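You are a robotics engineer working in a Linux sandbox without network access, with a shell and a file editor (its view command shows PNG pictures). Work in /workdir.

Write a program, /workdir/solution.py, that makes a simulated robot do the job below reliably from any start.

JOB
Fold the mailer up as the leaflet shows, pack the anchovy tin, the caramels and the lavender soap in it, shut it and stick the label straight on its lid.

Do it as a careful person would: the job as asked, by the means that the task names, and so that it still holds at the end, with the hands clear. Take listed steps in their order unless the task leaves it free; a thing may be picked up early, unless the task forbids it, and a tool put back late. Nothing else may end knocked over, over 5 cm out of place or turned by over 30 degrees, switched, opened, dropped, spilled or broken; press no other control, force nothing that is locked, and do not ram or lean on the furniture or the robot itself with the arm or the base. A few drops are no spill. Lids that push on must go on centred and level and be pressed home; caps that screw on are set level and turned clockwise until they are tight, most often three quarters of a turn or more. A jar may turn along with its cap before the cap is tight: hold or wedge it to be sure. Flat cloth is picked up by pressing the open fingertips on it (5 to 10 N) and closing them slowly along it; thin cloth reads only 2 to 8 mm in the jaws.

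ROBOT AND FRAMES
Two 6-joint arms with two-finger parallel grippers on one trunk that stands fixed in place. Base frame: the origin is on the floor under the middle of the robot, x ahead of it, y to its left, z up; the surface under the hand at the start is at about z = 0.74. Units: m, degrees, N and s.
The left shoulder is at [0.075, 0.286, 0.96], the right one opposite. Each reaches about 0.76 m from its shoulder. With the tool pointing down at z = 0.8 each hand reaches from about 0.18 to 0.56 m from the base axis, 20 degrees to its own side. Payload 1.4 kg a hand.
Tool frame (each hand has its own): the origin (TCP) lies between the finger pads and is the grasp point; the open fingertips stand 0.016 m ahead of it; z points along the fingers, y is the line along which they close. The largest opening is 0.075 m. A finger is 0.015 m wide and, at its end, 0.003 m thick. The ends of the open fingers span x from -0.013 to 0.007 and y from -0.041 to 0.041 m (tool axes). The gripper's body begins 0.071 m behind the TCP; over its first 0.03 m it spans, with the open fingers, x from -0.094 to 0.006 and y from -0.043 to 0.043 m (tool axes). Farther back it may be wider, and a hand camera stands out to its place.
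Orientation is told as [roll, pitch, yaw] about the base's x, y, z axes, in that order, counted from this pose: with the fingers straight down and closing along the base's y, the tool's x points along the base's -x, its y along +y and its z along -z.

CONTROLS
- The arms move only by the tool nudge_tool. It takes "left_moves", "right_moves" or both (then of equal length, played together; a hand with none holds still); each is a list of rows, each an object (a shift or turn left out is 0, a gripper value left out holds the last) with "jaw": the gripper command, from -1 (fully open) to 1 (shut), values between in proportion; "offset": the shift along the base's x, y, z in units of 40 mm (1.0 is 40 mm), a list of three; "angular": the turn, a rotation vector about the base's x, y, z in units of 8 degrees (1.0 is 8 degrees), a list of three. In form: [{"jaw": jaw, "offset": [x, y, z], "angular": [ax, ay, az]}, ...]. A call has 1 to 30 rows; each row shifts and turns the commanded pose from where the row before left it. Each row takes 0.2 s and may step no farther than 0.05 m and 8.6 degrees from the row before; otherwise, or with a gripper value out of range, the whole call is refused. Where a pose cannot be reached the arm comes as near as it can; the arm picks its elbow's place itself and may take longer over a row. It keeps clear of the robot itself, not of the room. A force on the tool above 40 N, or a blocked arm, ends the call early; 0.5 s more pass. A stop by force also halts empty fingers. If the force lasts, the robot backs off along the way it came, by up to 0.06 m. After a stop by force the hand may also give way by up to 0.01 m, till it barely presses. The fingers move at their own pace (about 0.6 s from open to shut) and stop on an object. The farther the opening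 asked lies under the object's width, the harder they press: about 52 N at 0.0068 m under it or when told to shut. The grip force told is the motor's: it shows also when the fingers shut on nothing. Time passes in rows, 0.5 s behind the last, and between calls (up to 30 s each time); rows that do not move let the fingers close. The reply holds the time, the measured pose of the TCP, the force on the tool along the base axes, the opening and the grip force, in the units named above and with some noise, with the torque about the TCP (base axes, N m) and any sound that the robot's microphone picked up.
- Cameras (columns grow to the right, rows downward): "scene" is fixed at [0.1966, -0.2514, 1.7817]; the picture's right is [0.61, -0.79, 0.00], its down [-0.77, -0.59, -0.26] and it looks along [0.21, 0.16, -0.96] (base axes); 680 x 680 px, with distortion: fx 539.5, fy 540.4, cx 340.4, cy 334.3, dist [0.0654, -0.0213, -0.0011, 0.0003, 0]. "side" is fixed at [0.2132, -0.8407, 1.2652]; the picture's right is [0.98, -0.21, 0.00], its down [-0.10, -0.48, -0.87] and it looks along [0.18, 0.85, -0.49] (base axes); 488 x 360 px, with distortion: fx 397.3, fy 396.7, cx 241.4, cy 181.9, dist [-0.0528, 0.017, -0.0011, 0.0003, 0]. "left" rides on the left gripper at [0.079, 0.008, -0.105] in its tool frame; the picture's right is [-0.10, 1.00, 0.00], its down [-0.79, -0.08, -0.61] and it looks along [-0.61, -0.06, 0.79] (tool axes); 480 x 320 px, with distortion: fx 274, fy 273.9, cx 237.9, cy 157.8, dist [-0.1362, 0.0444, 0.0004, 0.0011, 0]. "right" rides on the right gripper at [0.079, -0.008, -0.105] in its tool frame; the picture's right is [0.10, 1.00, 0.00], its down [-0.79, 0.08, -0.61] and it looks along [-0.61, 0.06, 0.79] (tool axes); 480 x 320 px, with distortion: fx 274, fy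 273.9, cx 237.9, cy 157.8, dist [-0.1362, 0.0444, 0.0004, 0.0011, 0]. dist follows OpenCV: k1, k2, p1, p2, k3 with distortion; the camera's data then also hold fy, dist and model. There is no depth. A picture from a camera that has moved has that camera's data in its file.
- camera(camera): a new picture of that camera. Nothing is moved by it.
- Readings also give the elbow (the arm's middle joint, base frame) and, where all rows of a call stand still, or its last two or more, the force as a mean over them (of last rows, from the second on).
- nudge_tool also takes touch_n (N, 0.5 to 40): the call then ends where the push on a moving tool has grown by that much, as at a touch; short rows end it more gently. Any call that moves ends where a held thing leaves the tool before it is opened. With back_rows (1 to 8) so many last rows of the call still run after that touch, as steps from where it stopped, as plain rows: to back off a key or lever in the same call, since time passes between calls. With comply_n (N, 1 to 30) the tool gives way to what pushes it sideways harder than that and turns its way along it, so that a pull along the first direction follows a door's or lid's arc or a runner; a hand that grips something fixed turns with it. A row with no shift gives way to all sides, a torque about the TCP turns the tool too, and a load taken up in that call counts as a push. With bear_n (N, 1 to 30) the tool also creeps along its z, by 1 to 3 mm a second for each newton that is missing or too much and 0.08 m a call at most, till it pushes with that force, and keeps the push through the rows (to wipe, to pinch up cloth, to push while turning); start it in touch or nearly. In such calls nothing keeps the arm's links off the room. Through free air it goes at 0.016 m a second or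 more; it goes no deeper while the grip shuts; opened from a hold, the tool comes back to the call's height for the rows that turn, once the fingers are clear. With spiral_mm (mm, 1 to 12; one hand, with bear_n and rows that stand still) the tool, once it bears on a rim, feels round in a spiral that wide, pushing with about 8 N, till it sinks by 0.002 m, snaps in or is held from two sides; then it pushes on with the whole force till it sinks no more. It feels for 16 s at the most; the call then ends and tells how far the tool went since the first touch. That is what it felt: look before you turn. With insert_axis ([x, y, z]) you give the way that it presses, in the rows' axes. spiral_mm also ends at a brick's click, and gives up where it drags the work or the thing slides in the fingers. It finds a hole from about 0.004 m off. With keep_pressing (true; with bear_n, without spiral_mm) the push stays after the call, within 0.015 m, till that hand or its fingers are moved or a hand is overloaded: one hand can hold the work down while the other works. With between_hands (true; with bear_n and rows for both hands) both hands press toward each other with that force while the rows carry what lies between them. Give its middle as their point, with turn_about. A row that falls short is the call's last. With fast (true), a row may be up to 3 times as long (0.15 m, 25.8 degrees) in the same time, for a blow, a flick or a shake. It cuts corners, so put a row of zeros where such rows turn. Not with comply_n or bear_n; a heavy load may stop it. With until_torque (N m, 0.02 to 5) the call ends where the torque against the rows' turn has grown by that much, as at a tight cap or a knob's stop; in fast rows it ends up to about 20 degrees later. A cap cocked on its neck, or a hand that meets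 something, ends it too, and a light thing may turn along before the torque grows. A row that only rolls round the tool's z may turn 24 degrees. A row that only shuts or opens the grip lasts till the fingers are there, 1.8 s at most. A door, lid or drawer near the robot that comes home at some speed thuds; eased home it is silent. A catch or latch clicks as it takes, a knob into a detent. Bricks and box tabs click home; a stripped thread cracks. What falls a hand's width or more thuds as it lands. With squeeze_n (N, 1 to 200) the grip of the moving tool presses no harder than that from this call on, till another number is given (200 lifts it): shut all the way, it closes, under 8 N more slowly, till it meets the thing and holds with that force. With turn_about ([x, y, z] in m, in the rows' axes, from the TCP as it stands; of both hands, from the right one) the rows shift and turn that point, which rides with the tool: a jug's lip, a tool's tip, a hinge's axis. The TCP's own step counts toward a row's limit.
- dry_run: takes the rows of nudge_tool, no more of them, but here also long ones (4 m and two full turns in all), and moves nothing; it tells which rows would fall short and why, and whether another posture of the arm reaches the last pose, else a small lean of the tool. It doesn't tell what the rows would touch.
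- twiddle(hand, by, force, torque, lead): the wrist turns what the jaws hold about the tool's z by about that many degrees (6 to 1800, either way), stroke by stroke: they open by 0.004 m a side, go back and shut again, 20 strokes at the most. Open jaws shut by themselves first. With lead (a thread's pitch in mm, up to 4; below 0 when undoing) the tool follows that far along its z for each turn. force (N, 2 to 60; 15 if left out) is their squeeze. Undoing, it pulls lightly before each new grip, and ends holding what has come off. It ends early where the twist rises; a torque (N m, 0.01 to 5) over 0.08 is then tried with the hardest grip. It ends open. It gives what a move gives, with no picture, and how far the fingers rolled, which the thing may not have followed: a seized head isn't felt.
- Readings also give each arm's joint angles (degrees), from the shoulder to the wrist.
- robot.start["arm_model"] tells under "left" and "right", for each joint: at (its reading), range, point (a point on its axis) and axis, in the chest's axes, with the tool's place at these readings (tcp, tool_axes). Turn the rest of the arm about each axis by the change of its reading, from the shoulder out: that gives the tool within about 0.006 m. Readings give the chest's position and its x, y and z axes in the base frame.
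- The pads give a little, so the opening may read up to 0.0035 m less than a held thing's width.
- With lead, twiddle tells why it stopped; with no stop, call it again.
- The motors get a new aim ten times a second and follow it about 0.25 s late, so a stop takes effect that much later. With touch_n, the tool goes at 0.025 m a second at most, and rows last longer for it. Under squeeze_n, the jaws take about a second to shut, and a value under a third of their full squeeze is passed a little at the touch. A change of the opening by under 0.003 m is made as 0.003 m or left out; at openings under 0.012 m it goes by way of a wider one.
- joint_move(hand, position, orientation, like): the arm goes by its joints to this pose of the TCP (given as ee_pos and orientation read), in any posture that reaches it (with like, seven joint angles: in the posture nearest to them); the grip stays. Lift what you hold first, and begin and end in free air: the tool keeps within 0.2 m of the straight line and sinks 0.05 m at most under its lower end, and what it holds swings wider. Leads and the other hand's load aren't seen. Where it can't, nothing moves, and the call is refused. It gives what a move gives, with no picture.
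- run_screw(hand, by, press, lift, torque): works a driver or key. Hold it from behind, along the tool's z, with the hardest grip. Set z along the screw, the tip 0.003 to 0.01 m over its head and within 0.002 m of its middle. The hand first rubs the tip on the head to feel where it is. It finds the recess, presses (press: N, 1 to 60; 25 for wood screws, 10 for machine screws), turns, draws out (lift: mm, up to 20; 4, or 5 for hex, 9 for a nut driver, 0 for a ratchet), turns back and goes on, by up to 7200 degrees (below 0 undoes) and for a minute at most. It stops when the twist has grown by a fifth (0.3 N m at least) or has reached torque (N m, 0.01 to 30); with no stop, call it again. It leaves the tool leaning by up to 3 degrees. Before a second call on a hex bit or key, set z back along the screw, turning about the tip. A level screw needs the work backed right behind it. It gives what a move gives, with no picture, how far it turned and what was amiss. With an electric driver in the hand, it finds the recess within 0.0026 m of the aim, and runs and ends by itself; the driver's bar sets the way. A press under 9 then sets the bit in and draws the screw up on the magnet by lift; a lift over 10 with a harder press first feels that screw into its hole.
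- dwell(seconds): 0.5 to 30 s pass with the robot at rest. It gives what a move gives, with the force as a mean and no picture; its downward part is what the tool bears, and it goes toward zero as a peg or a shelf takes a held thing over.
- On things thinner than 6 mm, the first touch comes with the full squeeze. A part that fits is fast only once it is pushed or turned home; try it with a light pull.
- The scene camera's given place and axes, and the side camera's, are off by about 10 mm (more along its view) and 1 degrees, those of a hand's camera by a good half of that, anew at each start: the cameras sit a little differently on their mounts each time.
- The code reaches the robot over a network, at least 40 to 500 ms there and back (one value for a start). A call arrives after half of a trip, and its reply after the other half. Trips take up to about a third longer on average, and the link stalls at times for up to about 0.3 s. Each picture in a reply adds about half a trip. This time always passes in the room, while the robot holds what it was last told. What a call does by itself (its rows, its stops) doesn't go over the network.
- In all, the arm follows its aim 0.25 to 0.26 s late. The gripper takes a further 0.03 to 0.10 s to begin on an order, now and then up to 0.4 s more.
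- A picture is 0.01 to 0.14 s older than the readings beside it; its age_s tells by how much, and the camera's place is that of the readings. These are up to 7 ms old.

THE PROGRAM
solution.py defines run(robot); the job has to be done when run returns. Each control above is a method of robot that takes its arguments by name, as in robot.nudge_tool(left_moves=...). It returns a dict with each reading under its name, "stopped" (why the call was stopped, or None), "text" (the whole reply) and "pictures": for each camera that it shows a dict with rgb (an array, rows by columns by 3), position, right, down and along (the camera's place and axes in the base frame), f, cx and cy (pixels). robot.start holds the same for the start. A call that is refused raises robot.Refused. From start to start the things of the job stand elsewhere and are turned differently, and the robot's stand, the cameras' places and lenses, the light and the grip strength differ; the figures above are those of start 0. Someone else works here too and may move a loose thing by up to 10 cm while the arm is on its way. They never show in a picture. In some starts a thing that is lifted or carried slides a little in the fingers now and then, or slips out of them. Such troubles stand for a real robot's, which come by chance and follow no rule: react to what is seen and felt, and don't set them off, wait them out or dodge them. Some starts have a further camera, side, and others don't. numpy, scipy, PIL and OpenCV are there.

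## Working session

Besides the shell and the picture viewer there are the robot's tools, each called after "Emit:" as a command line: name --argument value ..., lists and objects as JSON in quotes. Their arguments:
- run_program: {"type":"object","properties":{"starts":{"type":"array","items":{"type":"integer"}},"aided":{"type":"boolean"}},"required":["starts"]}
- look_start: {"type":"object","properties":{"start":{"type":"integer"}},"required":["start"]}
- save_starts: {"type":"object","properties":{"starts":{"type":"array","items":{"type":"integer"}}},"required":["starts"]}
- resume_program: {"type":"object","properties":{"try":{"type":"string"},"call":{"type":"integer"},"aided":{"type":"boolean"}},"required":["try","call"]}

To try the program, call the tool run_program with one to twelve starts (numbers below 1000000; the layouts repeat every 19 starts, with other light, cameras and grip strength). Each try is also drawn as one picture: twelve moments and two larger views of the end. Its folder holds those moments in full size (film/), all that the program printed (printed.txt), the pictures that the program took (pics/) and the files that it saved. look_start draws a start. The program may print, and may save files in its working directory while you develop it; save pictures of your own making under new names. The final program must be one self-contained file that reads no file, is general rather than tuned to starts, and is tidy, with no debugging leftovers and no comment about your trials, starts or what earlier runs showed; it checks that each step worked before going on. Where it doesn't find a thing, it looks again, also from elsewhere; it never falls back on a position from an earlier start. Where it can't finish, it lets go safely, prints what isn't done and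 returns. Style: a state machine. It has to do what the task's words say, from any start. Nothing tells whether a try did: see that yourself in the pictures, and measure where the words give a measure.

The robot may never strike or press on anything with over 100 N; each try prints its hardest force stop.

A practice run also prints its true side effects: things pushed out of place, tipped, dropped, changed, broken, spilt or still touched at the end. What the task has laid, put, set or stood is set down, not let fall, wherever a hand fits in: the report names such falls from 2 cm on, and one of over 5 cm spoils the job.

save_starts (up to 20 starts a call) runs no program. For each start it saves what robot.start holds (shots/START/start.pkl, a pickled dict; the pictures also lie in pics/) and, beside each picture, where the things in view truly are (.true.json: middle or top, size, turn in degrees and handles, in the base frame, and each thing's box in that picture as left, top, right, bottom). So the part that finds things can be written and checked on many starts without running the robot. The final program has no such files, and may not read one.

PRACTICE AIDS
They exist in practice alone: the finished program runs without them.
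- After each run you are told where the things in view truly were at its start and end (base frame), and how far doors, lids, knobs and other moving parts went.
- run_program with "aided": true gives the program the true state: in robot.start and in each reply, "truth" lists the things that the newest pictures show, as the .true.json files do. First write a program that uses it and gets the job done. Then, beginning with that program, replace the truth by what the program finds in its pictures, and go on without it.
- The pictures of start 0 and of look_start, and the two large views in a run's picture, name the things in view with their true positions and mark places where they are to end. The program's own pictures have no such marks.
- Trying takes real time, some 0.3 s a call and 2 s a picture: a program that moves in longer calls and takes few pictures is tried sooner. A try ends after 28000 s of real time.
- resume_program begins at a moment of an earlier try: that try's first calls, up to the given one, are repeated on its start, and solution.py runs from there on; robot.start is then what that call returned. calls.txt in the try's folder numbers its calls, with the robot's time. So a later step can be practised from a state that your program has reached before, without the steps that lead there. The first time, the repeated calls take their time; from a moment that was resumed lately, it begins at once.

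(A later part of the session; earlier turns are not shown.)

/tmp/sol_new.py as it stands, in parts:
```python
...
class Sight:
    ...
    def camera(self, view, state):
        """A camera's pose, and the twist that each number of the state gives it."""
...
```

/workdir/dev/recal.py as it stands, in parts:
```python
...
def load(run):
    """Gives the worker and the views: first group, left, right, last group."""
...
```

```bash
cd /workdir/src; sed -n '/^class Hands/,$p' a_motion.py
```

```text
class Hands:
    """Moves both arms along paths of true tool poses."""

    carrying = False

    def __init__(self, robot):
        self.robot = robot
        self.arms = {h: Arm(h, robot.start) for h in HANDS}
        self.reply = robot.start
        self.heard = ""

    def __getitem__(self, hand):
        return self.arms[hand]

    def call(self, tool, **arguments):
        reply = getattr(self.robot, tool)(**arguments)
        self.heard += "".join(row for row in reply["text"].splitlines() if row.startswith("heard"))
        if "left_ee_pos" in reply:
            self.reply = reply
            for arm in self.arms.values():
                arm.read(reply)
        return reply

    def send(self, commands, jaws=None, free=False, **options):
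        """Play lists of commands, one for each hand that moves; free says that they end in free air."""
        count = max(len(c) for c in commands.values())
        commands = {h: [self[h].command] + c + c[-1:] * (count - len(c)) for h, c in commands.items()}
        jaws = {h: np.pad(np.atleast_1d(j), (0, count), "edge") for h, j in (jaws or {}).items() if j is not None}
        rows = []
        for k in range(count):
            steps = {h: gap(c[k + 1], c[k]) for h, c in commands.items()}
            parts = int(max(max(length(s[:3]) / 0.048, length(s[3:]) / 0.145) for s in steps.values())) + 1
            rows += [{h: (s / parts, {"jaw": float(jaws[h][k])} if h in jaws else {}) for h, s in steps.items()}] * parts
        for h in commands:
            self[h].before = self[h].q.copy()
        while rows:
            played = self.play(rows[:30], **options)
            if played is None:
                if max(length(gap(c[-1], self[h].command) * [1, 1, 1, 0.2, 0.2, 0.2]) for h, c in commands.items()) > 0.04:
                    raise Trouble("an arm fell short of its path")
                break
            rows = rows[played:]
        for h in commands:
            if free and not self[h].adrift:
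                self[h].learn()

    def play(self, rows, **options):
        """Play rows, each a step and a jaw for the hands that move. Gives how many are done, or None if one fell short.

        Card that springs from between the fingers stops the arms, and so does a push that takes too long a lead;
        they then take up their commands again.
        """
        reply = self.call("nudge_tool", **{h + "_moves": [{"offset": (row[h][0][:3] / 0.04).tolist(), **row[h][1],
                                                           "angular": (np.degrees(row[h][0][3:]) / 8).tolist()} for row in rows]
                                           for h in rows[0]}, **options)
        stop = reply["stopped"]
        short = re.search(r"(\w+) hand out of reach.*?row (\d+).*?short by ([\d.]+) m", reply["text"])
        last = re.search(r"row (\d+)", stop or "")
        played = int(last[1] if last else short[2] if short else len(rows))
        for h in rows[0]:
            for k, row in enumerate(rows[:played], 1):
                lost = float(short[3]) if short and short[1] == h and k == played else 0.0
                self[h].command = moved(self[h].command, row[h][0] * max(0.0, 1 - lost / (length(row[h][0][:3]) + 1e-9)))
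        for h, arm in self.arms.items():
            arm.adrift |= bool(stop or short and h in rows[0])
        strained = [arm for h, arm in self.arms.items() if f"({h} hand): the arm was blocked" in (stop or "")
                    and played == len(rows) < 30 and length(arm.push) > 4 and arm.leash > 0.05]
        if stop and not strained and (self.carrying or "left the tool" not in stop):
            self.halt(stop)
        if stop:
            for arm in strained:
                arm.leash -= 0.007
                arm.command = arm.order()
            commands = {h: [arm.command] * 2 for h, arm in self.arms.items()}
            for arm in self.arms.values():
                arm.command = arm.read_pose.copy()
            self.send(commands)
        return None if short and not stop else played

    def halt(self, stop):
        """The robot has stopped, and its commands now stand where the arms are."""
        for arm in self.arms.values():
            arm.restart()
            arm.adrift = True
        raise (Overload if "passed its limit" in stop else Trouble)(stop)

    def wait(self, seconds):
        stop = self.call("dwell", seconds=seconds)["stopped"]
        if stop:
            self.halt(stop)

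    def ease(self, hand):
        """Take the lead out of the command: the hand stays where it is, and pushes no more."""
        arm, command = self[hand], self[hand].command
        arm.restart()
        arm.command = command
        self.send({hand: line(command, arm.order(), 0.015) + [arm.order()] * 2})

    def anchor(self, hand):
        """In free air: make sure that the command stands where it is thought to."""
        arm = self[hand]
        angles = Rotation.from_matrix(arm.command[:3, :3] @ DOWN).as_euler("xyz", degrees=True)
        try:
            self.call("joint_move", hand=hand, position=arm.command[:3, 3].tolist(), orientation=angles.tolist(),
                      like=self.reply[hand + "_joint angles"])
            arm.adrift = False
        except self.robot.Refused:
            arm.adrift = True

    def follow(self, paths, jaws=None, rest=0, pushes=None, **options):
        commands = {h: self[h].plan(path, (pushes or {}).get(h)) for h, path in paths.items()}
        self.send({h: c + c[-1:] * rest for h, c in commands.items()}, jaws, **options)

    def go(self, hand, *poses, step=0.03, jaw=None, rest=0, push=None, **options):
        """Straight lines through the poses, slowly over the last stretch."""
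        path = [self[hand].goal]
        for T in poses:
            path += line(path[-1], T, step)
        path[-1:] = line(path[-2], path[-1], 0.0101)
        self.follow({hand: path[1:]}, {hand: jaw}, rest, {hand: push}, **options)

    def press(self, hand, push, rows=3):
        """Stay, and push with this force."""
        self.follow({hand: [self[hand].goal] * rows}, pushes={hand: push})

    def seat(self, hand):
        """Take the pose in which a hand has come to rest on something as its goal, so that it presses only as asked."""
        arm = self[hand]
        arm.goal, arm.goal_q = arm.pose, arm.solve(arm.pose)

    def settle(self, hand, within=0.0012, tries=3):
        """In free air: correct the command till the tip is where it should be."""
        arm = self[hand]
        for _ in range(tries):
            miss = arm.miss()
            if np.linalg.norm(miss[:3]) < within and np.linalg.norm(miss[3:]) < 0.015:
                break
            self.send({hand: [arm.correct()] * 2}, free=True)

    def limber(self):
        """Rock all joints a little, to learn their friction."""
        middle = {h: np.clip(arm.goal_q, arm.limits[:, 0] + 0.12, arm.limits[:, 1] - 0.12) for h, arm in self.arms.items()}
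        for sign in (1, -1, 1, -1):
            paths = {}
            for h, arm in self.arms.items():
                end = middle[h] + sign * np.radians([2, 2, -2, 2, 2, 2])
                paths[h] = [arm.true_pose(arm.errors, q, arm.weight(q), 0) for q in np.linspace(arm.goal_q, end, 5)[1:]]
            self.follow(paths, rest=1, free=True)

    def grip(self, hand, jaw, **options):
        self.send({hand: [self[hand].command] * 2}, {hand: jaw}, **options)

    def picture(self, camera):
        return self.call("camera", camera=camera)["pictures"][camera]
```

```bash
cd /workdir/runs; python - <<'E'
import pickle,numpy as np
np.set_printoptions(precision=1,suppress=True,linewidth=200)
for run in ('120_start352','120_start345'):
    f=open(run+'/log.pkl','rb');L=[]
    while True:
        try: L.append(pickle.load(f))
        except Exception: break
    print(run)
    for c in L[-72:-18]:
        r=c['r']
        if 'left_ee_pos' in r and c['name']!='camera':
            print(c['n'],'L' if 'left_moves' in c['kw'] else ' ','R' if 'right_moves' in c['kw'] else ' ',np.array(r['left_ft_force']),np.array(r['left_ee_pos'])*1e3,np.array(r['left_joint angles']),np.array(r['right_ft_force']))
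E
grep -n "" 119_start345/calls.txt | awk '$2>415 && $2<470' | cut -d: -f2 | tr '\n' ';'
```

```text
120_start352
129 L   [0.4 0.2 3.4] [429.4 251.2 767.6] [ -5.5  34.3   0.  118.1  11.5  51.  -37.6] [ 1.2 -0.3  2.7]
133 L   [-0.8  4.2 10.4] [427.2 249.6 759.2] [ -5.3  35.5   0.  118.5  10.1  51.1 -37.2] [1.2 0.2 2.9]
134 L   [-1.   3.4 19.7] [426.6 251.2 757.2] [ -5.3  35.8   0.  118.6   9.9  51.6 -37. ] [ 0.7 -0.1  2. ]
135 L   [-1.3  2.  25.9] [425.5 251.7 756. ] [ -5.3  35.9   0.  118.7   9.8  51.8 -37.1] [1.6 0.3 2.9]
136   R [-1.7  1.9 26.6] [425.5 251.7 756. ] [ -5.3  35.9   0.  118.7   9.8  51.8 -37.1] [0.2 0.1 3.5]
137   R [-1.9  2.9 26.4] [425.5 251.7 755.9] [ -5.4  35.9   0.  118.7   9.8  51.7 -37.1] [-4.3 -7.3  6.8]
138   R [-1.9  3.2 25.7] [425.5 251.7 755.9] [ -5.4  35.9   0.  118.7   9.8  51.7 -37.1] [-6.7 -9.   5.4]
139   R [-2.7  1.  26. ] [425.5 251.8 755.9] [ -5.4  35.9   0.  118.7   9.8  51.7 -37.1] [-10.   -9.7   3.5]
140   R [-3.   3.4 26.8] [425.6 251.8 755.9] [ -5.4  35.9   0.  118.7   9.8  51.7 -37.1] [-11.3 -10.7   1.2]
141   R [-1.4  3.5 26.6] [425.6 251.8 755.9] [ -5.4  35.9   0.  118.7   9.7  51.7 -37.1] [-3.2 -0.2 -3.9]
142   R [-1.8  2.6 25.8] [425.7 251.8 755.9] [ -5.4  35.9   0.  118.7   9.7  51.6 -37.1] [-6.  -3.1 -3.9]
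143   R [-1.4  2.8 26.3] [424.9 251.5 755.6] [ -5.4  35.9   0.  118.9   9.7  51.6 -37.1] [-11.6  -9.9  -1.1]
144   R [-1.8  2.5 25.3] [425.6 251.7 755.8] [ -5.4  35.9   0.  118.8   9.6  51.6 -37.1] [-12.1 -13.9   0.7]
145     [-1.2  2.3 26.5] [425.7 251.7 755.8] [ -5.4  35.9   0.  118.8   9.6  51.6 -37.1] [-12.8 -12.8   2.1]
146   R [-2.1  3.7 24.6] [425.6 251.7 755.8] [ -5.4  36.    0.  118.8   9.6  51.6 -37.1] [1.8 5.6 1.9]
147   R [-2.5  3.5 24.8] [425.7 251.7 755.7] [ -5.4  36.    0.  118.8   9.6  51.6 -37.1] [0.7 5.5 1.4]
148   R [-1.7  4.1 25.7] [425.7 251.7 755.7] [ -5.4  36.    0.  118.8   9.6  51.6 -37.1] [-2.5 -1.7  3.7]
149   R [-1.1  3.6 27.6] [425.6 251.6 755.7] [ -5.4  36.    0.  118.8   9.6  51.5 -37.1] [ 5.7  6.6 -1.9]
153   R [-0.7  2.5 25.6] [425.6 251.6 755.8] [ -5.4  36.    0.  118.8   9.6  51.5 -37.1] [ 3.7  4.9 -2.7]
154   R [-1.6  3.2 25.6] [425.6 251.6 755.8] [ -5.4  36.    0.  118.8   9.6  51.5 -37. ] [-5.9 -6.2  1.8]
155 L   [-1.9  4.6 22.3] [427.2 251.2 756.8] [ -5.4  35.9   0.  118.6   9.6  51.4 -36.9] [-4.9 -4.4  2.1]
156   R [-4.3  3.1 20.8] [427.2 251.3 756.8] [ -5.4  35.9   0.  118.6   9.6  51.4 -36.9] [-2.1 -0.3 -3.7]
157   R [-3.6  2.2 20.4] [427.3 251.3 756.9] [ -5.4  35.9   0.  118.6   9.6  51.4 -36.9] [-1.6 -0.5 -4.9]
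158   R [-3.9  2.8 20.6] [427.3 251.3 756.9] [ -5.4  35.9   0.  118.6   9.7  51.3 -36.9] [-2.7  0.2 -6.3]
159   R [-2.7  4.3 19.8] [427.3 251.2 757. ] [ -5.4  35.9   0.  118.6   9.7  51.3 -36.9] [-5.8 -4.9 -0.7]
160   R [-4.   2.7 21.5] [427.4 251.3 757. ] [ -5.4  35.9   0.  118.6   9.7  51.3 -36.9] [-6.5 -6.9 -1.5]
161   R [-4.2  2.8 20.6] [427.4 251.3 757. ] [ -5.4  35.9   0.  118.6   9.7  51.3 -36.9] [-7.3 -7.9 -1.8]
162   R [-3.6  2.  20.7] [427.4 251.3 757. ] [ -5.4  35.9   0.  118.6   9.7  51.3 -36.9] [-6.2 -8.9 -2.2]
163   R [-4.1  3.  20.8] [427.4 251.3 757. ] [ -5.4  35.9   0.  118.5   9.7  51.3 -36.9] [-6.8 -8.  -2.6]
164   R [-2.9  2.4 21.1] [427.4 251.2 757. ] [ -5.4  35.9   0.  118.5   9.7  51.3 -36.9] [-8.6 -9.8 -2.7]
165   R [-3.7  2.5 19.6] [427.4 251.2 756.9] [ -5.4  35.9   0.  118.5   9.7  51.3 -36.9] [ -9.3 -10.9  -3.3]
166     [-3.2  2.1 20. ] [427.4 251.2 756.9] [ -5.4  35.9   0.  118.5   9.7  51.3 -36.9] [-7.2 -9.6 -3.8]
167   R [-2.9  3.7 20.6] [427.4 251.2 757. ] [ -5.4  35.9   0.  118.5   9.7  51.3 -36.9] [ 4.7  4.8 -1.7]
168 L   [-1.5  4.5 10.3] [428.2 249.8 759.5] [ -5.5  35.7   0.  118.4   9.8  50.6 -36.8] [ 3.2  4.2 -0.8]
169 L   [ 1.6  0.6 -3.7] [428.7 251.1 773.1] [ -5.8  33.4   0.  118.4  11.9  50.5 -36.5] [ 3.2  3.8 -1.1]
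170 L   [ 0.8 -1.4 -3.7] [414.5 289.5 821.3] [-12.2  25.3   0.  116.5  26.9  49.2 -45.5] [ 4.1  3.  -1.6]
171 L   [1.1 0.8 3.3] [372.3 208.2 792.4] [  5.7  19.    0.  133.1   6.2  63.8 -19.7] [ 2.7  3.3 -1.4]
172 L R [ 1.4 -1.   3.8] [363.7 204.5 767.3] [  1.2  26.2   0.  135.3  -1.4  62.7  19.4] [ 0.6 -0.4  2.9]
173 L R [-0.7  0.4 25.5] [359.5 205.4 755.9] [  1.2  28.1   0.  136.3  -3.9  63.4  20.6] [-6. -8.  1.]
174   R [-1.4  0.6 26. ] [359.3 205.4 755.8] [  1.2  28.2   0.  136.3  -3.9  63.4  20.7] [-4.1 -3.9 -6.1]
175   R [-0.6  1.1 26.3] [359.3 205.3 755.8] [  1.2  28.2   0.  136.3  -3.9  63.4  20.8] [-5.  -2.8 -7.2]
176   R [ 0.1  1.1 25.6] [359.3 205.3 755.8] [  1.2  28.2   0.  136.3  -3.9  63.4  20.8] [-4.5 -3.6 -6.3]
177   R [-0.7  0.5 26.9] [359.3 205.3 755.8] [  1.2  28.2   0.  136.3  -3.9  63.4  20.9] [-5.  -3.1 -6.9]
178   R [-0.9  1.3 25.6] [359.3 205.3 755.8] [  1.2  28.2   0.  136.3  -3.9  63.4  20.9] [-5.7 -4.3 -7.1]
179   R [-0.4  0.4 26.2] [359.3 205.3 755.8] [  1.2  28.2   0.  136.3  -3.9  63.4  20.9] [-5.2 -3.  -5.8]
180 L   [-1.1  1.6 21.2] [361.5 204.5 756.8] [  1.3  28.1   0.  136.   -4.   63.3  21.1] [-3.8 -2.3 -4.8]
181   R [ 0.1  2.1 21.5] [361.5 204.4 756.8] [  1.3  28.1   0.  136.   -4.   63.2  21.1] [-3.9 -0.9 -7.4]
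182   R [ 0.6  0.8 21.2] [361.5 204.4 756.9] [  1.3  28.1   0.  136.1  -4.   63.2  21.2] [-8.3 -7.6 -2.8]
120_start345
256 L   [-3.4  4.1 24.8] [436.5 190.1 761.4] [  7.3  30.8   0.  132.4 -20.5  67.2  -4.4] [-0.3 -1.8  2.1]
257 L   [-3.5  2.9 25.9] [434.  190.6 758.6] [  7.3  31.1   0.  132.5 -20.4  67.3  -4.3] [-1.4 -1.8  2.8]
258   R [-2.9  2.7 26.3] [434.  190.6 758.6] [  7.2  31.1   0.  132.5 -20.4  67.3  -4.3] [ 0.7 -0.2  2.6]
259   R [-3.4  2.4 25.5] [434.  190.6 758.6] [  7.2  31.1   0.  132.5 -20.4  67.3  -4.3] [-5.5 -5.7  6.7]
260   R [-3.7  3.1 26. ] [434.1 190.6 758.7] [  7.2  31.1   0.  132.5 -20.4  67.3  -4.3] [-5.6 -7.7  4.6]
261   R [-4.1  3.1 25.2] [434.1 190.8 758.6] [  7.2  31.1   0.  132.5 -20.4  67.3  -4.3] [-5.7 -8.   4.6]
262   R [-4.2  3.4 26.1] [434.1 190.8 758.7] [  7.2  31.1   0.  132.5 -20.4  67.3  -4.2] [-2.8 -3.7  2.7]
263   R [-3.1  2.8 26.2] [434.1 190.7 758.7] [  7.2  31.1   0.  132.5 -20.4  67.2  -4.2] [ 5.2  4.4 -2.1]
264   R [-3.3  2.7 24.7] [434.1 190.8 758.7] [  7.2  31.1   0.  132.5 -20.4  67.2  -4.2] [-5.1 -3.9  6.4]
265   R [-4.   2.4 25.4] [434.2 190.8 758.7] [  7.2  31.1   0.  132.5 -20.4  67.2  -4.2] [-6.3 -8.3  6.5]
266   R [-3.8  1.9 26. ] [434.2 190.9 758.7] [  7.2  31.1   0.  132.5 -20.4  67.3  -4.2] [-8.9 -9.3  5.6]
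267   R [-3.7  3.  25.1] [434.2 190.9 758.7] [  7.2  31.1   0.  132.5 -20.4  67.3  -4.2] [-6.2 -8.4  1.3]
268   R [-3.   2.9 26.2] [434.2 190.9 758.7] [  7.2  31.1   0.  132.5 -20.4  67.2  -4.2] [-1.8 -4.3 -4.7]
269   R [-4.4  2.6 25.8] [434.4 191.  758.8] [  7.2  31.1   0.  132.5 -20.4  67.2  -4.2] [-3.9 -5.9 -3.3]
270   R [-2.9  2.9 25.8] [434.  191.2 758.3] [  7.2  31.2   0.  132.5 -20.5  67.3  -4.2] [ -8.2 -11.6  -0.4]
271   R [-3.1  4.1 26.5] [434.1 191.3 758.3] [  7.1  31.2   0.  132.5 -20.5  67.3  -4.2] [-11.3 -12.3   1.4]
272     [-3.6  3.6 24.6] [434.2 191.3 758.4] [  7.1  31.2   0.  132.5 -20.5  67.3  -4.1] [-10.4 -13.1   2.2]
273   R [-2.1  4.  25.4] [434.2 191.2 758.4] [  7.1  31.2   0.  132.5 -20.5  67.3  -4.1] [3.6 3.  1.8]
274   R [-3.3  3.6 26.1] [434.2 191.2 758.4] [  7.1  31.2   0.  132.5 -20.5  67.3  -4.1] [2.7 0.9 1.1]
275   R [-2.6  3.  26.5] [434.2 191.2 758.4] [  7.1  31.2   0.  132.5 -20.5  67.3  -4.1] [-4.2 -4.3  5.1]
276   R [-2.8  4.  25.5] [434.2 191.2 758.4] [  7.1  31.2   0.  132.5 -20.5  67.2  -4.1] [ 5.6  4.7 -1.1]
280   R [-3.3  4.1 26.1] [434.2 191.2 758.4] [  7.1  31.2   0.  132.5 -20.5  67.2  -4.1] [ 4.9  3.9 -2.3]
281   R [-2.9  2.3 26. ] [434.2 191.2 758.4] [  7.1  31.2   0.  132.5 -20.5  67.2  -4.1] [-5.8 -6.7  1.9]
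282 L   [-3.7  3.  23.1] [436.6 190.6 761.1] [  7.1  30.9   0.  132.4 -20.7  67.1  -4.1] [-5.3 -5.7  2. ]
283   R [-2.4  3.3 24.1] [436.7 190.6 761.2] [  7.1  30.9   0.  132.4 -20.7  67.1  -4.1] [-0.7 -2.2 -3.6]
284   R [-3.5  3.8 23.5] [436.8 190.6 761.2] [  7.1  30.9   0.  132.4 -20.7  67.1  -4.1] [-0.5 -2.  -3.8]
285   R [-3.5  3.1 24.2] [436.8 190.6 761.3] [  7.1  30.9   0.  132.4 -20.7  67.1  -4. ] [-1.2 -1.9 -5. ]
286   R [-3.3  4.5 23.5] [436.9 190.7 761.3] [  7.1  30.9   0.  132.4 -20.7  67.1  -4. ] [-7.  -6.3 -1.3]
287   R [-3.7  4.6 23.3] [436.9 190.7 761.3] [  7.1  30.9   0.  132.4 -20.8  67.1  -4. ] [-5.8 -6.6 -1.7]
288   R [-2.6  4.6 23. ] [436.9 190.7 761.4] [  7.1  30.9   0.  132.4 -20.8  67.1  -4. ] [-6.9 -7.1 -2.7]
289   R [-3.9  4.4 23.2] [437.  190.7 761.5] [  7.1  30.8   0.  132.4 -20.8  67.1  -4. ] [-8.3 -6.9 -3.3]
290   R [-3.9  3.8 24.2] [437.1 190.8 761.6] [  7.1  30.8   0.  132.4 -20.7  67.   -4. ] [-7.8 -8.4 -3.4]
291   R [-3.5  5.2 24.9] [437.1 190.8 761.9] [  7.1  30.8   0.  132.4 -20.7  67.   -4. ] [-9.4 -9.5 -3.5]
292     [-3.9  3.6 23.7] [437.1 190.8 761.9] [  7.   30.8   0.  132.4 -20.7  67.   -4. ] [-9.6 -8.8 -3.6]
293   R [-1.9  2.3 22.2] [436.9 190.5 761.2] [  7.   30.9   0.  132.4 -20.9  66.9  -4. ] [ 6.   3.8 -0.4]
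294 L   [-4.4  4.2 13.7] [438.9 189.  765.1] [  7.   30.5   0.  132.4 -21.1  66.4  -3.9] [ 6.   4.7 -1.1]
295 L   [ 3.9  0.  -3.8] [440.3 190.6 778.2] [  6.7  27.8   0.  132.3 -18.8  66.3  -3.9] [ 5.8  4.4 -1. ]
296 L   [ 4.9 -1.2 -3.1] [416.2 220.4 828. ] [  2.   13.4   0.  136.9  -8.   64.   -8.2] [ 5.7  3.9 -1.4]
297 L   [0.1 1.1 3.8] [403.7 122.2 799.4] [ 22.5  21.1   0.  131.2  -8.   82.1  13.1] [ 4.5  4.6 -0.7]
298 L R [-0.7 -0.8  4.2] [394.1 119.3 771.9] [ 18.9  26.6   0.  137.4 -18.7  80.5  54.5] [0.6 0.2 5. ]
299 L R [-0.3  2.  23.2] [387.  118.7 758.4] [ 19.3  28.9   0.  138.  -20.3  80.8  55.9] [-8.6 -8.7  2.8]
300   R [-1.3  3.3 23.7] [386.8 118.7 758.1] [ 19.4  29.    0.  138.  -20.3  80.8  55.9] [-4.4 -5.8 -6.3]
301   R [-1.   2.2 24.2] [386.8 118.7 758.1] [ 19.3  29.    0.  138.  -20.3  80.8  55.9] [-4.1 -4.8 -6.2]
302   R [-1.1  2.5 23.8] [386.8 118.7 758.1] [ 19.3  29.    0.  138.  -20.3  80.8  55.9] [-2.8 -4.5 -5.5]
303   R [-1.1  2.7 23.5] [386.9 118.7 758.1] [ 19.3  29.    0.  138.  -20.3  80.8  55.9] [-1.7 -3.7 -6.8]
304   R [-1.3  2.7 24.1] [386.9 118.7 758.1] [ 19.3  29.    0.  138.  -20.3  80.8  55.9] [-1.8 -5.2 -6.3]
305   R [-1.9  1.9 23.6] [386.9 118.7 758.1] [ 19.3  29.    0.  138.  -20.3  80.8  55.9] [-2.7 -4.6 -6.4]
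306   R [-2.   2.2 23.3] [386.9 118.7 758.1] [ 19.3  29.    0.  138.  -20.3  80.8  55.9] [-1.5 -1.3 -3.7]
307 L   [-1.4  2.8 22.7] [388.8 118.5 759.5] [ 19.3  28.9   0.  137.9 -20.4  80.8  56. ] [-1.5 -1.4 -3.8]
308   R [-1.7  2.9 22.2] [389.3 118.4 759.7] [ 19.3  28.9   0.  137.8 -20.4  80.8  56. ] [-4.2 -3.5 -5.2]
309   R [-1.2  2.7 22. ] [389.3 118.4 759.8] [ 19.3  28.9   0.  137.8 -20.4  80.8  56. ] [-9.4 -7.   0.9]
294 416.4 s nudge_tool;295 418.9 s nudge_tool;296 421.4 s nudge_tool;297 423.4 s nudge_tool;298 427.1 s dwell;299 428.7 s nudge_tool;300 430.8 s nudge_tool;301 432.8 s nudge_tool;302 433.9 s nudge_tool;303 434.0 s camera;304 434.2 s camera;305 434.5 s camera;306 437.1 s nudge_tool;307 438.9 s nudge_tool;308 440.2 s nudge_tool;309 441.6 s nudge_tool;310 443.1 s nudge_tool;311 444.5 s nudge_tool;312 446.0 s nudge_tool;313 447.5 s nudge_tool;314 448.9 s nudge_tool;315 450.4 s nudge_tool;316 451.9 s nudge_tool;317 453.2 s nudge_tool;318 454.2 s nudge_tool;319 455.5 s nudge_tool;320 457.6 s nudge_tool;321 458.4 s joint_move;322 464.6 s nudge_tool;323 465.8 s nudge_tool;324 466.7 s joint_move;325 469.1 s nudge_tool;326 469.2 s camera;327 469.5 s camera;328 469.7 s camera;329 469.9 s camera;
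```

```bash
cd /workdir; cat > solution.py <<'E'
def run(robot):
    print(robot.start['text'])
    for c in ('scene','side','left','right'): robot.camera(camera=c)
    for k in range(5):
        r=robot.nudge_tool(right_moves=[{'offset':[0.05,0.03,0.03]}]*2)
        print(r['stopped'],r['left_ft_force'],r['left_wrist_torque'],r['left_ee_pos'],r['right_ft_force'],r['right_ee_pos'])
    for c in ('scene','side'): robot.camera(camera=c)
E
```

```text
(no output)
```

Emit:
resume_program --try "119_start352" --call 188

```text
start 352: the program ran to its end; ended at 270 s after 11 calls; force stops 0; side effects: gp box front is still touched; gp box back is still touched; picture: runs/121_start352/film.png
truly, at the start (base frame, m): mailer middle [0.378, 0.157, 0.741], turned -87.0 degrees; anchovy tin middle [0.54, 0.411, 0.749], turned -138.0 degrees; mailer inside top [0.382, 0.158, 0.743], turned -87.0 degrees; caramels middle [0.525, 0.599, 0.749], turned 34.0 degrees; lavender soap middle [0.454, -0.16, 0.749], turned 96.0 degrees; label middle [0.571, -0.074, 0.815], turned -104.0 degrees; mailer left front ear middle [0.282, 0.273, 0.741], turned to -0.0 degrees (shut 90.0, open 0.0); mailer left outer wall middle [0.37, 0.287, 0.741], turned to -0.0 degrees (shut 90.0, open 0.0); mailer left wall top middle [0.368, 0.322, 0.741], turned to 0.0 degrees (shut 90.0, open 0.0); mailer left inner wall middle [0.366, 0.356, 0.741], turned to 0.0 degrees (shut 90.0, open 0.0); mailer front wall middle [0.288, 0.152, 0.741], turned to 0.0 degrees (shut 90.0, open 0.0); mailer left back ear middle [0.46, 0.284, 0.741], turned to 0.0 degrees (shut 90.0, open 0.0); mailer back wall middle [0.469, 0.163, 0.741], turned to -0.0 degrees (shut 90.0, open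 0.0); mailer right front ear middle [0.296, 0.031, 0.741], turned to -0.0 degrees (shut 90.0, open 0.0); mailer left lid wing middle [0.551, 0.278, 0.741], turned to 0.0 degrees (shut 90.0, open 0.0); mailer right outer wall middle [0.386, 0.028, 0.741], turned to -0.0 degrees (shut 90.0, open 0.0)
truly, at the end (base frame, m): mailer middle [0.4, 0.197, 0.798], turned -59.0 degrees; anchovy tin middle [0.393, 0.6, 0.749], turned -140.0 degrees; mailer inside top [0.403, 0.198, 0.794], turned -59.0 degrees; caramels middle [0.525, 0.599, 0.749], turned 34.0 degrees; lavender soap middle [0.454, -0.16, 0.749], turned 96.0 degrees; label middle [0.571, -0.074, 0.815], turned -104.0 degrees; mailer back wall middle [0.443, 0.223, 0.742], turned to 71.7 degrees (shut 90.0, open 0.0); mailer front wall middle [0.378, 0.183, 0.884], turned to 4.6 degrees (shut 90.0, open 0.0); mailer left back ear middle [0.379, 0.325, 0.742], turned to 1.1 degrees (shut 90.0, open 0.0); mailer lid middle [0.519, 0.269, 0.742], turned to 0.8 degrees (shut 90.0, open 0.0); mailer right front ear middle [0.442, 0.08, 0.883], turned to 0.0 degrees (shut 90.0, open 0.0); mailer left outer wall middle [0.333, 0.308, 0.798], turned to 1.8 degrees (shut 90.0, open 0.0); mailer left lid wing middle [0.462, 0.363, 0.742], turned to 0.1 degrees (shut 90.0, open 0.0); mailer left wall top middle [0.316, 0.338, 0.798], turned to -0.0 degrees (shut 90.0, open 0.0); mailer right back ear middle [0.505, 0.118, 0.742], turned to 0.2 degrees (shut 90.0, open 0.0); mailer left front ear middle [0.315, 0.287, 0.883], turned to 0.0 degrees (shut 90.0, open 0.0)
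truly, parts that move: mailer left front ear turns from 90 (shut) to 0 (open) degrees: -0 at the start, -0 to -0 on the way, 0 at the end; mailer left outer wall turns from 90 (shut) to 0 (open) degrees: -0 at the start, -0 to 2.8 on the way, 1.8 at the end; mailer left wall top turns from 90 (shut) to 0 (open) degrees: 0 at the start, 0 to 0 on the way, -0 at the end; mailer left inner wall turns from 90 (shut) to 0 (open) degrees: 0 at the start, 0 to 0 on the way, -0 at the end; mailer front wall turns from 90 (shut) to 0 (open) degrees: 0 at the start, -0.1 to 6.9 on the way, 4.6 at the end; mailer left back ear turns from 90 (shut) to 0 (open) degrees: 0 at the start, -1.1 to 1.1 on the way, 1.1 at the end; mailer back wall turns from 90 (shut) to 0 (open) degrees: -0 at the start, -0 to 71.7 on the way, 71.7 at the end; mailer right front ear turns from 90 (shut) to 0 (open) degrees: -0 at the start, -0 to -0 on the way, 0 at the end
clock: 264.8
left_ee_pos: [0.4255, 0.2518, 0.7576]
left_orientation: [-22.9, -35.6, -29.9]
left_ft_force: [-1.4, 4.7, 21.9]
left_wrist_torque: [0.09, -0.06, -0.04]
left_opening: 0.0
left_grip_force: 43.9
left_joint angles: [-5.6, 35.6, 0.0, 118.9, 9.7, 51.1, -37.4]
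left_elbow: [0.2331, 0.3171, 1.175]
right_ee_pos: [0.3938, 0.1532, 0.9168]
right_orientation: [-25.2, -22.1, 127.2]
right_ft_force: [-8.1, -9.2, -2.9]
right_wrist_torque: [0.0, -0.1, -0.09]
right_opening: 0.0749
right_grip_force: 1.0
right_joint angles: [54.2, 43.1, 0.0, 64.4, 41.3, 78.5, -64.8]
right_elbow: [0.1771, -0.1373, 1.1529]
right joints allow a turn about the tool's z of: [190.0, -50.0]
chest position: [-0.0004, -0.0002, 0.96]
chest axes: [[1.0, 0.0, 0.0004], [0.0, 1.0, 0.0001], [-0.0004, -0.0001, 1.0]]
None [-0.1, 3.3, 19.7] [0.05, 0.05, -0.03] [0.4255, 0.2519, 0.7573] [-8.4, -9.6, -2.9] [0.3992, 0.1567, 0.9205]
None [-0.4, 3.7, 20.0] [0.03, 0.01, -0.03] [0.4255, 0.2519, 0.7573] [-8.3, -9.5, -3.5] [0.4033, 0.1592, 0.9229]
None [0.3, 3.9, 20.6] [0.01, 0.01, 0.0] [0.4255, 0.2519, 0.7572] [-9.6, -10.1, -3.5] [0.4072, 0.1619, 0.9261]
None [-0.1, 3.2, 20.5] [0.0, 0.02, -0.01] [0.4255, 0.2519, 0.7572] [-8.2, -10.4, -3.1] [0.4113, 0.1642, 0.9285]
None [0.1, 3.8, 20.2] [0.02, 0.04, -0.03] [0.4255, 0.2519, 0.7572] [-9.7, -10.3, -3.4] [0.4153, 0.1671, 0.9317]
```

```bash
cd /workdir; cat > solution.py <<'E'
def run(robot):
    print(robot.start['text'])
    for c in ('scene','side','left','right'): robot.camera(camera=c)
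E
sed -n '/    def restart/,/^class Hands/p' src/a_motion.py; sed -n '/    def order/,/    def /p' src/a_motion.py
```

```text
    def restart(self):
        """Take the command to stand where the arm is."""
        self.command, self.goal_q = self.read_pose.copy(), self.q.copy()
        self.play, self.push, self.before = np.zeros(6), np.zeros(3), self.q.copy()
        self.goal = self.pose

    def wanted(self):
        return self.goal_q - self.errors[18:24] * self.play

    def order(self, last=True):
        """The command that leads the joints by their friction, their sag and the push that is asked.

        The last of a call leads less where it has to; friction then keeps the push up.
        """
        q, push = self.wanted(), length(self.push)
        lead = self.lead[:, 0] + self.play * self.lead[:, 1] - WRIST_SAG * self.weight(q)
        give = self.levers(q).T @ self.push / STIFFNESS
        shares, (T, J) = np.linspace(0, 1, 41), self.jacobian(q)
        trails = (lead + np.outer(shares, give)) @ J[:3].T
        allowed = length(trails) < 0.048 + 0.0037 * push
        if last:
            allowed &= length(trails + (T - self.goal)[:3, 3]) < self.leash + 0.004 * max(0.0, push - 8)
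        give *= shares[allowed].max(initial=0.0)
        return self.chain(np.clip(q + lead + give, self.limits[:, 0] + 0.04, self.limits[:, 1] - 0.04))[0]

    def levers(self, q):
        T, points, axes = self.chain(q)
        return np.cross(axes, place(T, self.contact) - points).T

    def plan(self, path, push=None):
        """The commands for a path of true poses; push is one force to ramp to, or one for each pose."""
        push = np.zeros(3) if push is None else np.asarray(push, float)
        pushes = push if push.ndim == 2 else np.linspace(self.push, push, len(path) + 1)[1:]
        joints, commands = [self.solve(T) for T in path], []
        if self.room(np.array(joints)).min() < min(1.5, self.room(self.goal_q) - 0.5):
            raise Trouble(f"the {self.name} hand can't reach {np.round(path[-1][:3, 3], 3)}")
        for T, q, self.push in zip(path, joints, pushes):
            self.play = np.clip(self.play + (q - self.goal_q) / np.radians(0.15), -1, 1)
            self.goal, self.goal_q = T, q
            commands.append(self.order(last=False))
        return commands if np.allclose(commands[-1], self.order()) else commands + commands[-1:] + [self.order()]

    def learn(self):
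        """After a move in free air: refine by how much each joint has to be led."""
        miss, went = self.wanted() - self.q, self.q - self.before
        drift = np.radians(0.04 + 0.15 * min(1.0, np.abs(went).max() / 0.3)) ** 2
        for j in range(6):
            self.doubt[j] += np.eye(2) * drift
            sliding = went[j] * self.play[j] > np.radians(0.15)
            if abs(self.play[j]) > 0.9 and (sliding or miss[j] * self.play[j] > 0) and abs(miss[j]) < 0.05:
                row = np.array([1.0, self.play[j]])
                gain = self.doubt[j] @ row / (row @ self.doubt[j] @ row + np.radians(0.13) ** 2)
                self.lead[j] = np.clip(self.lead[j] + gain * miss[j], [-0.017, 0.0], [0.017, 0.044])
                self.doubt[j] -= np.outer(gain, row @ self.doubt[j])

    def correct(self):
        """The command that takes up what the joints still lack."""
        miss = self.wanted() - self.q
        self.play = np.where(np.abs(miss) > np.radians([0.1, 0.15, 0.15, 0.25, 0.25, 0.4]), np.sign(miss), self.play)
        return self.order()

    def miss(self):
        return gap(self.goal, self.pose)


class Hands:
    def order(self, last=True):
        """The command that leads the joints by their friction, their sag and the push that is asked.

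        The last of a call leads less where it has to; friction then keeps the push up.
        """
        q, push = self.wanted(), length(self.push)
        lead = self.lead[:, 0] + self.play * self.lead[:, 1] - WRIST_SAG * self.weight(q)
        give = self.levers(q).T @ self.push / STIFFNESS
        shares, (T, J) = np.linspace(0, 1, 41), self.jacobian(q)
        trails = (lead + np.outer(shares, give)) @ J[:3].T
        allowed = length(trails) < 0.048 + 0.0037 * push
        if last:
            allowed &= length(trails + (T - self.goal)[:3, 3]) < self.leash + 0.004 * max(0.0, push - 8)
        give *= shares[allowed].max(initial=0.0)
        return self.chain(np.clip(q + lead + give, self.limits[:, 0] + 0.04, self.limits[:, 1] - 0.04))[0]

    def levers(self, q):
```

Emit:
resume_program --try "119_start352" --call 189

```text
start 352: the program ran to its end; ended at 266 s after 4 calls; force stops 1, the hardest at 40 N; side effects: gp box front is still touched; gp box back is still touched; picture: runs/122_start352/film.png
truly, at the start (base frame, m): mailer middle [0.378, 0.157, 0.741], turned -87.0 degrees; anchovy tin middle [0.54, 0.411, 0.749], turned -138.0 degrees; mailer inside top [0.382, 0.158, 0.743], turned -87.0 degrees; caramels middle [0.525, 0.599, 0.749], turned 34.0 degrees; lavender soap middle [0.454, -0.16, 0.749], turned 96.0 degrees; label middle [0.571, -0.074, 0.815], turned -104.0 degrees; mailer left front ear middle [0.282, 0.273, 0.741], turned to -0.0 degrees (shut 90.0, open 0.0); mailer left outer wall middle [0.37, 0.287, 0.741], turned to -0.0 degrees (shut 90.0, open 0.0); mailer left wall top middle [0.368, 0.322, 0.741], turned to 0.0 degrees (shut 90.0, open 0.0); mailer left inner wall middle [0.366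, 0.356, 0.741], turned to 0.0 degrees (shut 90.0, open 0.0); mailer front wall middle [0.288, 0.152, 0.741], turned to 0.0 degrees (shut 90.0, open 0.0); mailer left back ear middle [0.46, 0.284, 0.741], turned to 0.0 degrees (shut 90.0, open 0.0); mailer back wall middle [0.469, 0.163, 0.741], turned to -0.0 degrees (shut 90.0, open 0.0); mailer right front ear middle [0.296, 0.031, 0.741], turned to -0.0 degrees (shut 90.0, open 0.0); mailer left lid wing middle [0.551, 0.278, 0.741], turned to 0.0 degrees (shut 90.0, open 0.0); mailer right outer wall middle [0.386, 0.028, 0.741], turned to -0.0 degrees (shut 90.0, open 0.0)
truly, at the end (base frame, m): mailer middle [0.396, 0.191, 0.795], turned -57.0 degrees; anchovy tin middle [0.393, 0.6, 0.749], turned -140.0 degrees; mailer inside top [0.399, 0.192, 0.793], turned -57.0 degrees; caramels middle [0.525, 0.599, 0.749], turned 34.0 degrees; lavender soap middle [0.454, -0.16, 0.749], turned 96.0 degrees; label middle [0.571, -0.074, 0.815], turned -104.0 degrees; mailer back wall middle [0.446, 0.223, 0.743], turned to 58.9 degrees (shut 90.0, open 0.0); mailer front wall middle [0.361, 0.168, 0.875], turned to 4.3 degrees (shut 90.0, open 0.0); mailer left back ear middle [0.379, 0.324, 0.743], turned to 1.3 degrees (shut 90.0, open 0.0); mailer lid middle [0.521, 0.272, 0.741], turned to 2.1 degrees (shut 90.0, open 0.0); mailer right front ear middle [0.427, 0.066, 0.874], turned to 0.0 degrees (shut 90.0, open 0.0); mailer left outer wall middle [0.326, 0.3, 0.796], turned to 1.1 degrees (shut 90.0, open 0.0); mailer left lid wing middle [0.461, 0.365, 0.742], turned to 0.1 degrees (shut 90.0, open 0.0); mailer left wall top middle [0.307, 0.329, 0.796], turned to -0.0 degrees (shut 90.0, open 0.0); mailer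 right back ear middle [0.511, 0.121, 0.743], turned to 0.2 degrees (shut 90.0, open 0.0); mailer left front ear middle [0.295, 0.27, 0.874], turned to 0.0 degrees (shut 90.0, open 0.0)
truly, parts that move: mailer left front ear turns from 90 (shut) to 0 (open) degrees: -0 at the start, -0 to -0 on the way, 0 at the end; mailer left outer wall turns from 90 (shut) to 0 (open) degrees: -0 at the start, -0 to 2.3 on the way, 1.1 at the end; mailer left wall top turns from 90 (shut) to 0 (open) degrees: 0 at the start, 0 to 0 on the way, -0 at the end; mailer left inner wall turns from 90 (shut) to 0 (open) degrees: 0 at the start, 0 to 0 on the way, 0 at the end; mailer front wall turns from 90 (shut) to 0 (open) degrees: 0 at the start, 0 to 5.1 on the way, 4.3 at the end; mailer left back ear turns from 90 (shut) to 0 (open) degrees: 0 at the start, -1.1 to 1.3 on the way, 1.3 at the end; mailer back wall turns from 90 (shut) to 0 (open) degrees: -0 at the start, -0 to 61.2 on the way, 58.9 at the end; mailer right front ear turns from 90 (shut) to 0 (open) degrees: -0 at the start, -0 to -0 on the way, 0 at the end
clock: 265.9
left_ee_pos: [0.4274, 0.249, 0.762]
left_orientation: [-23.9, -36.7, -29.4]
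left_ft_force: [-1.0, 0.6, 1.7]
left_wrist_torque: [-0.05, 0.08, 0.01]
left_opening: 0.0
left_grip_force: 0.0
left_joint angles: [-5.7, 35.3, 0.0, 118.9, 9.6, 49.8, -37.2]
left_elbow: [0.2321, 0.3171, 1.176]
right_ee_pos: [0.3962, 0.154, 0.9125]
right_orientation: [-23.9, -21.7, 126.7]
right_ft_force: [3.5, 4.3, 1.0]
right_wrist_torque: [0.02, -0.12, 0.01]
right_opening: 0.0746
right_grip_force: 0.8
right_joint angles: [54.0, 45.1, 0.0, 61.5, 43.6, 78.4, -64.9]
right_elbow: [0.1821, -0.1333, 1.1459]
right joints allow a turn about the tool's z of: [190.0, -50.0]
chest position: [0.0, -0.0001, 0.96]
chest axes: [[1.0, 0.0, 0.0], [0.0, 1.0, 0.0], [0.0, 0.0, 1.0]]
stops so far: 1, the hardest at 40 N
stopped in row 3 (left hand): the force on the tool passed its limit at 40 N (the readings are from after the stop); the commanded pose is now the measured one
```

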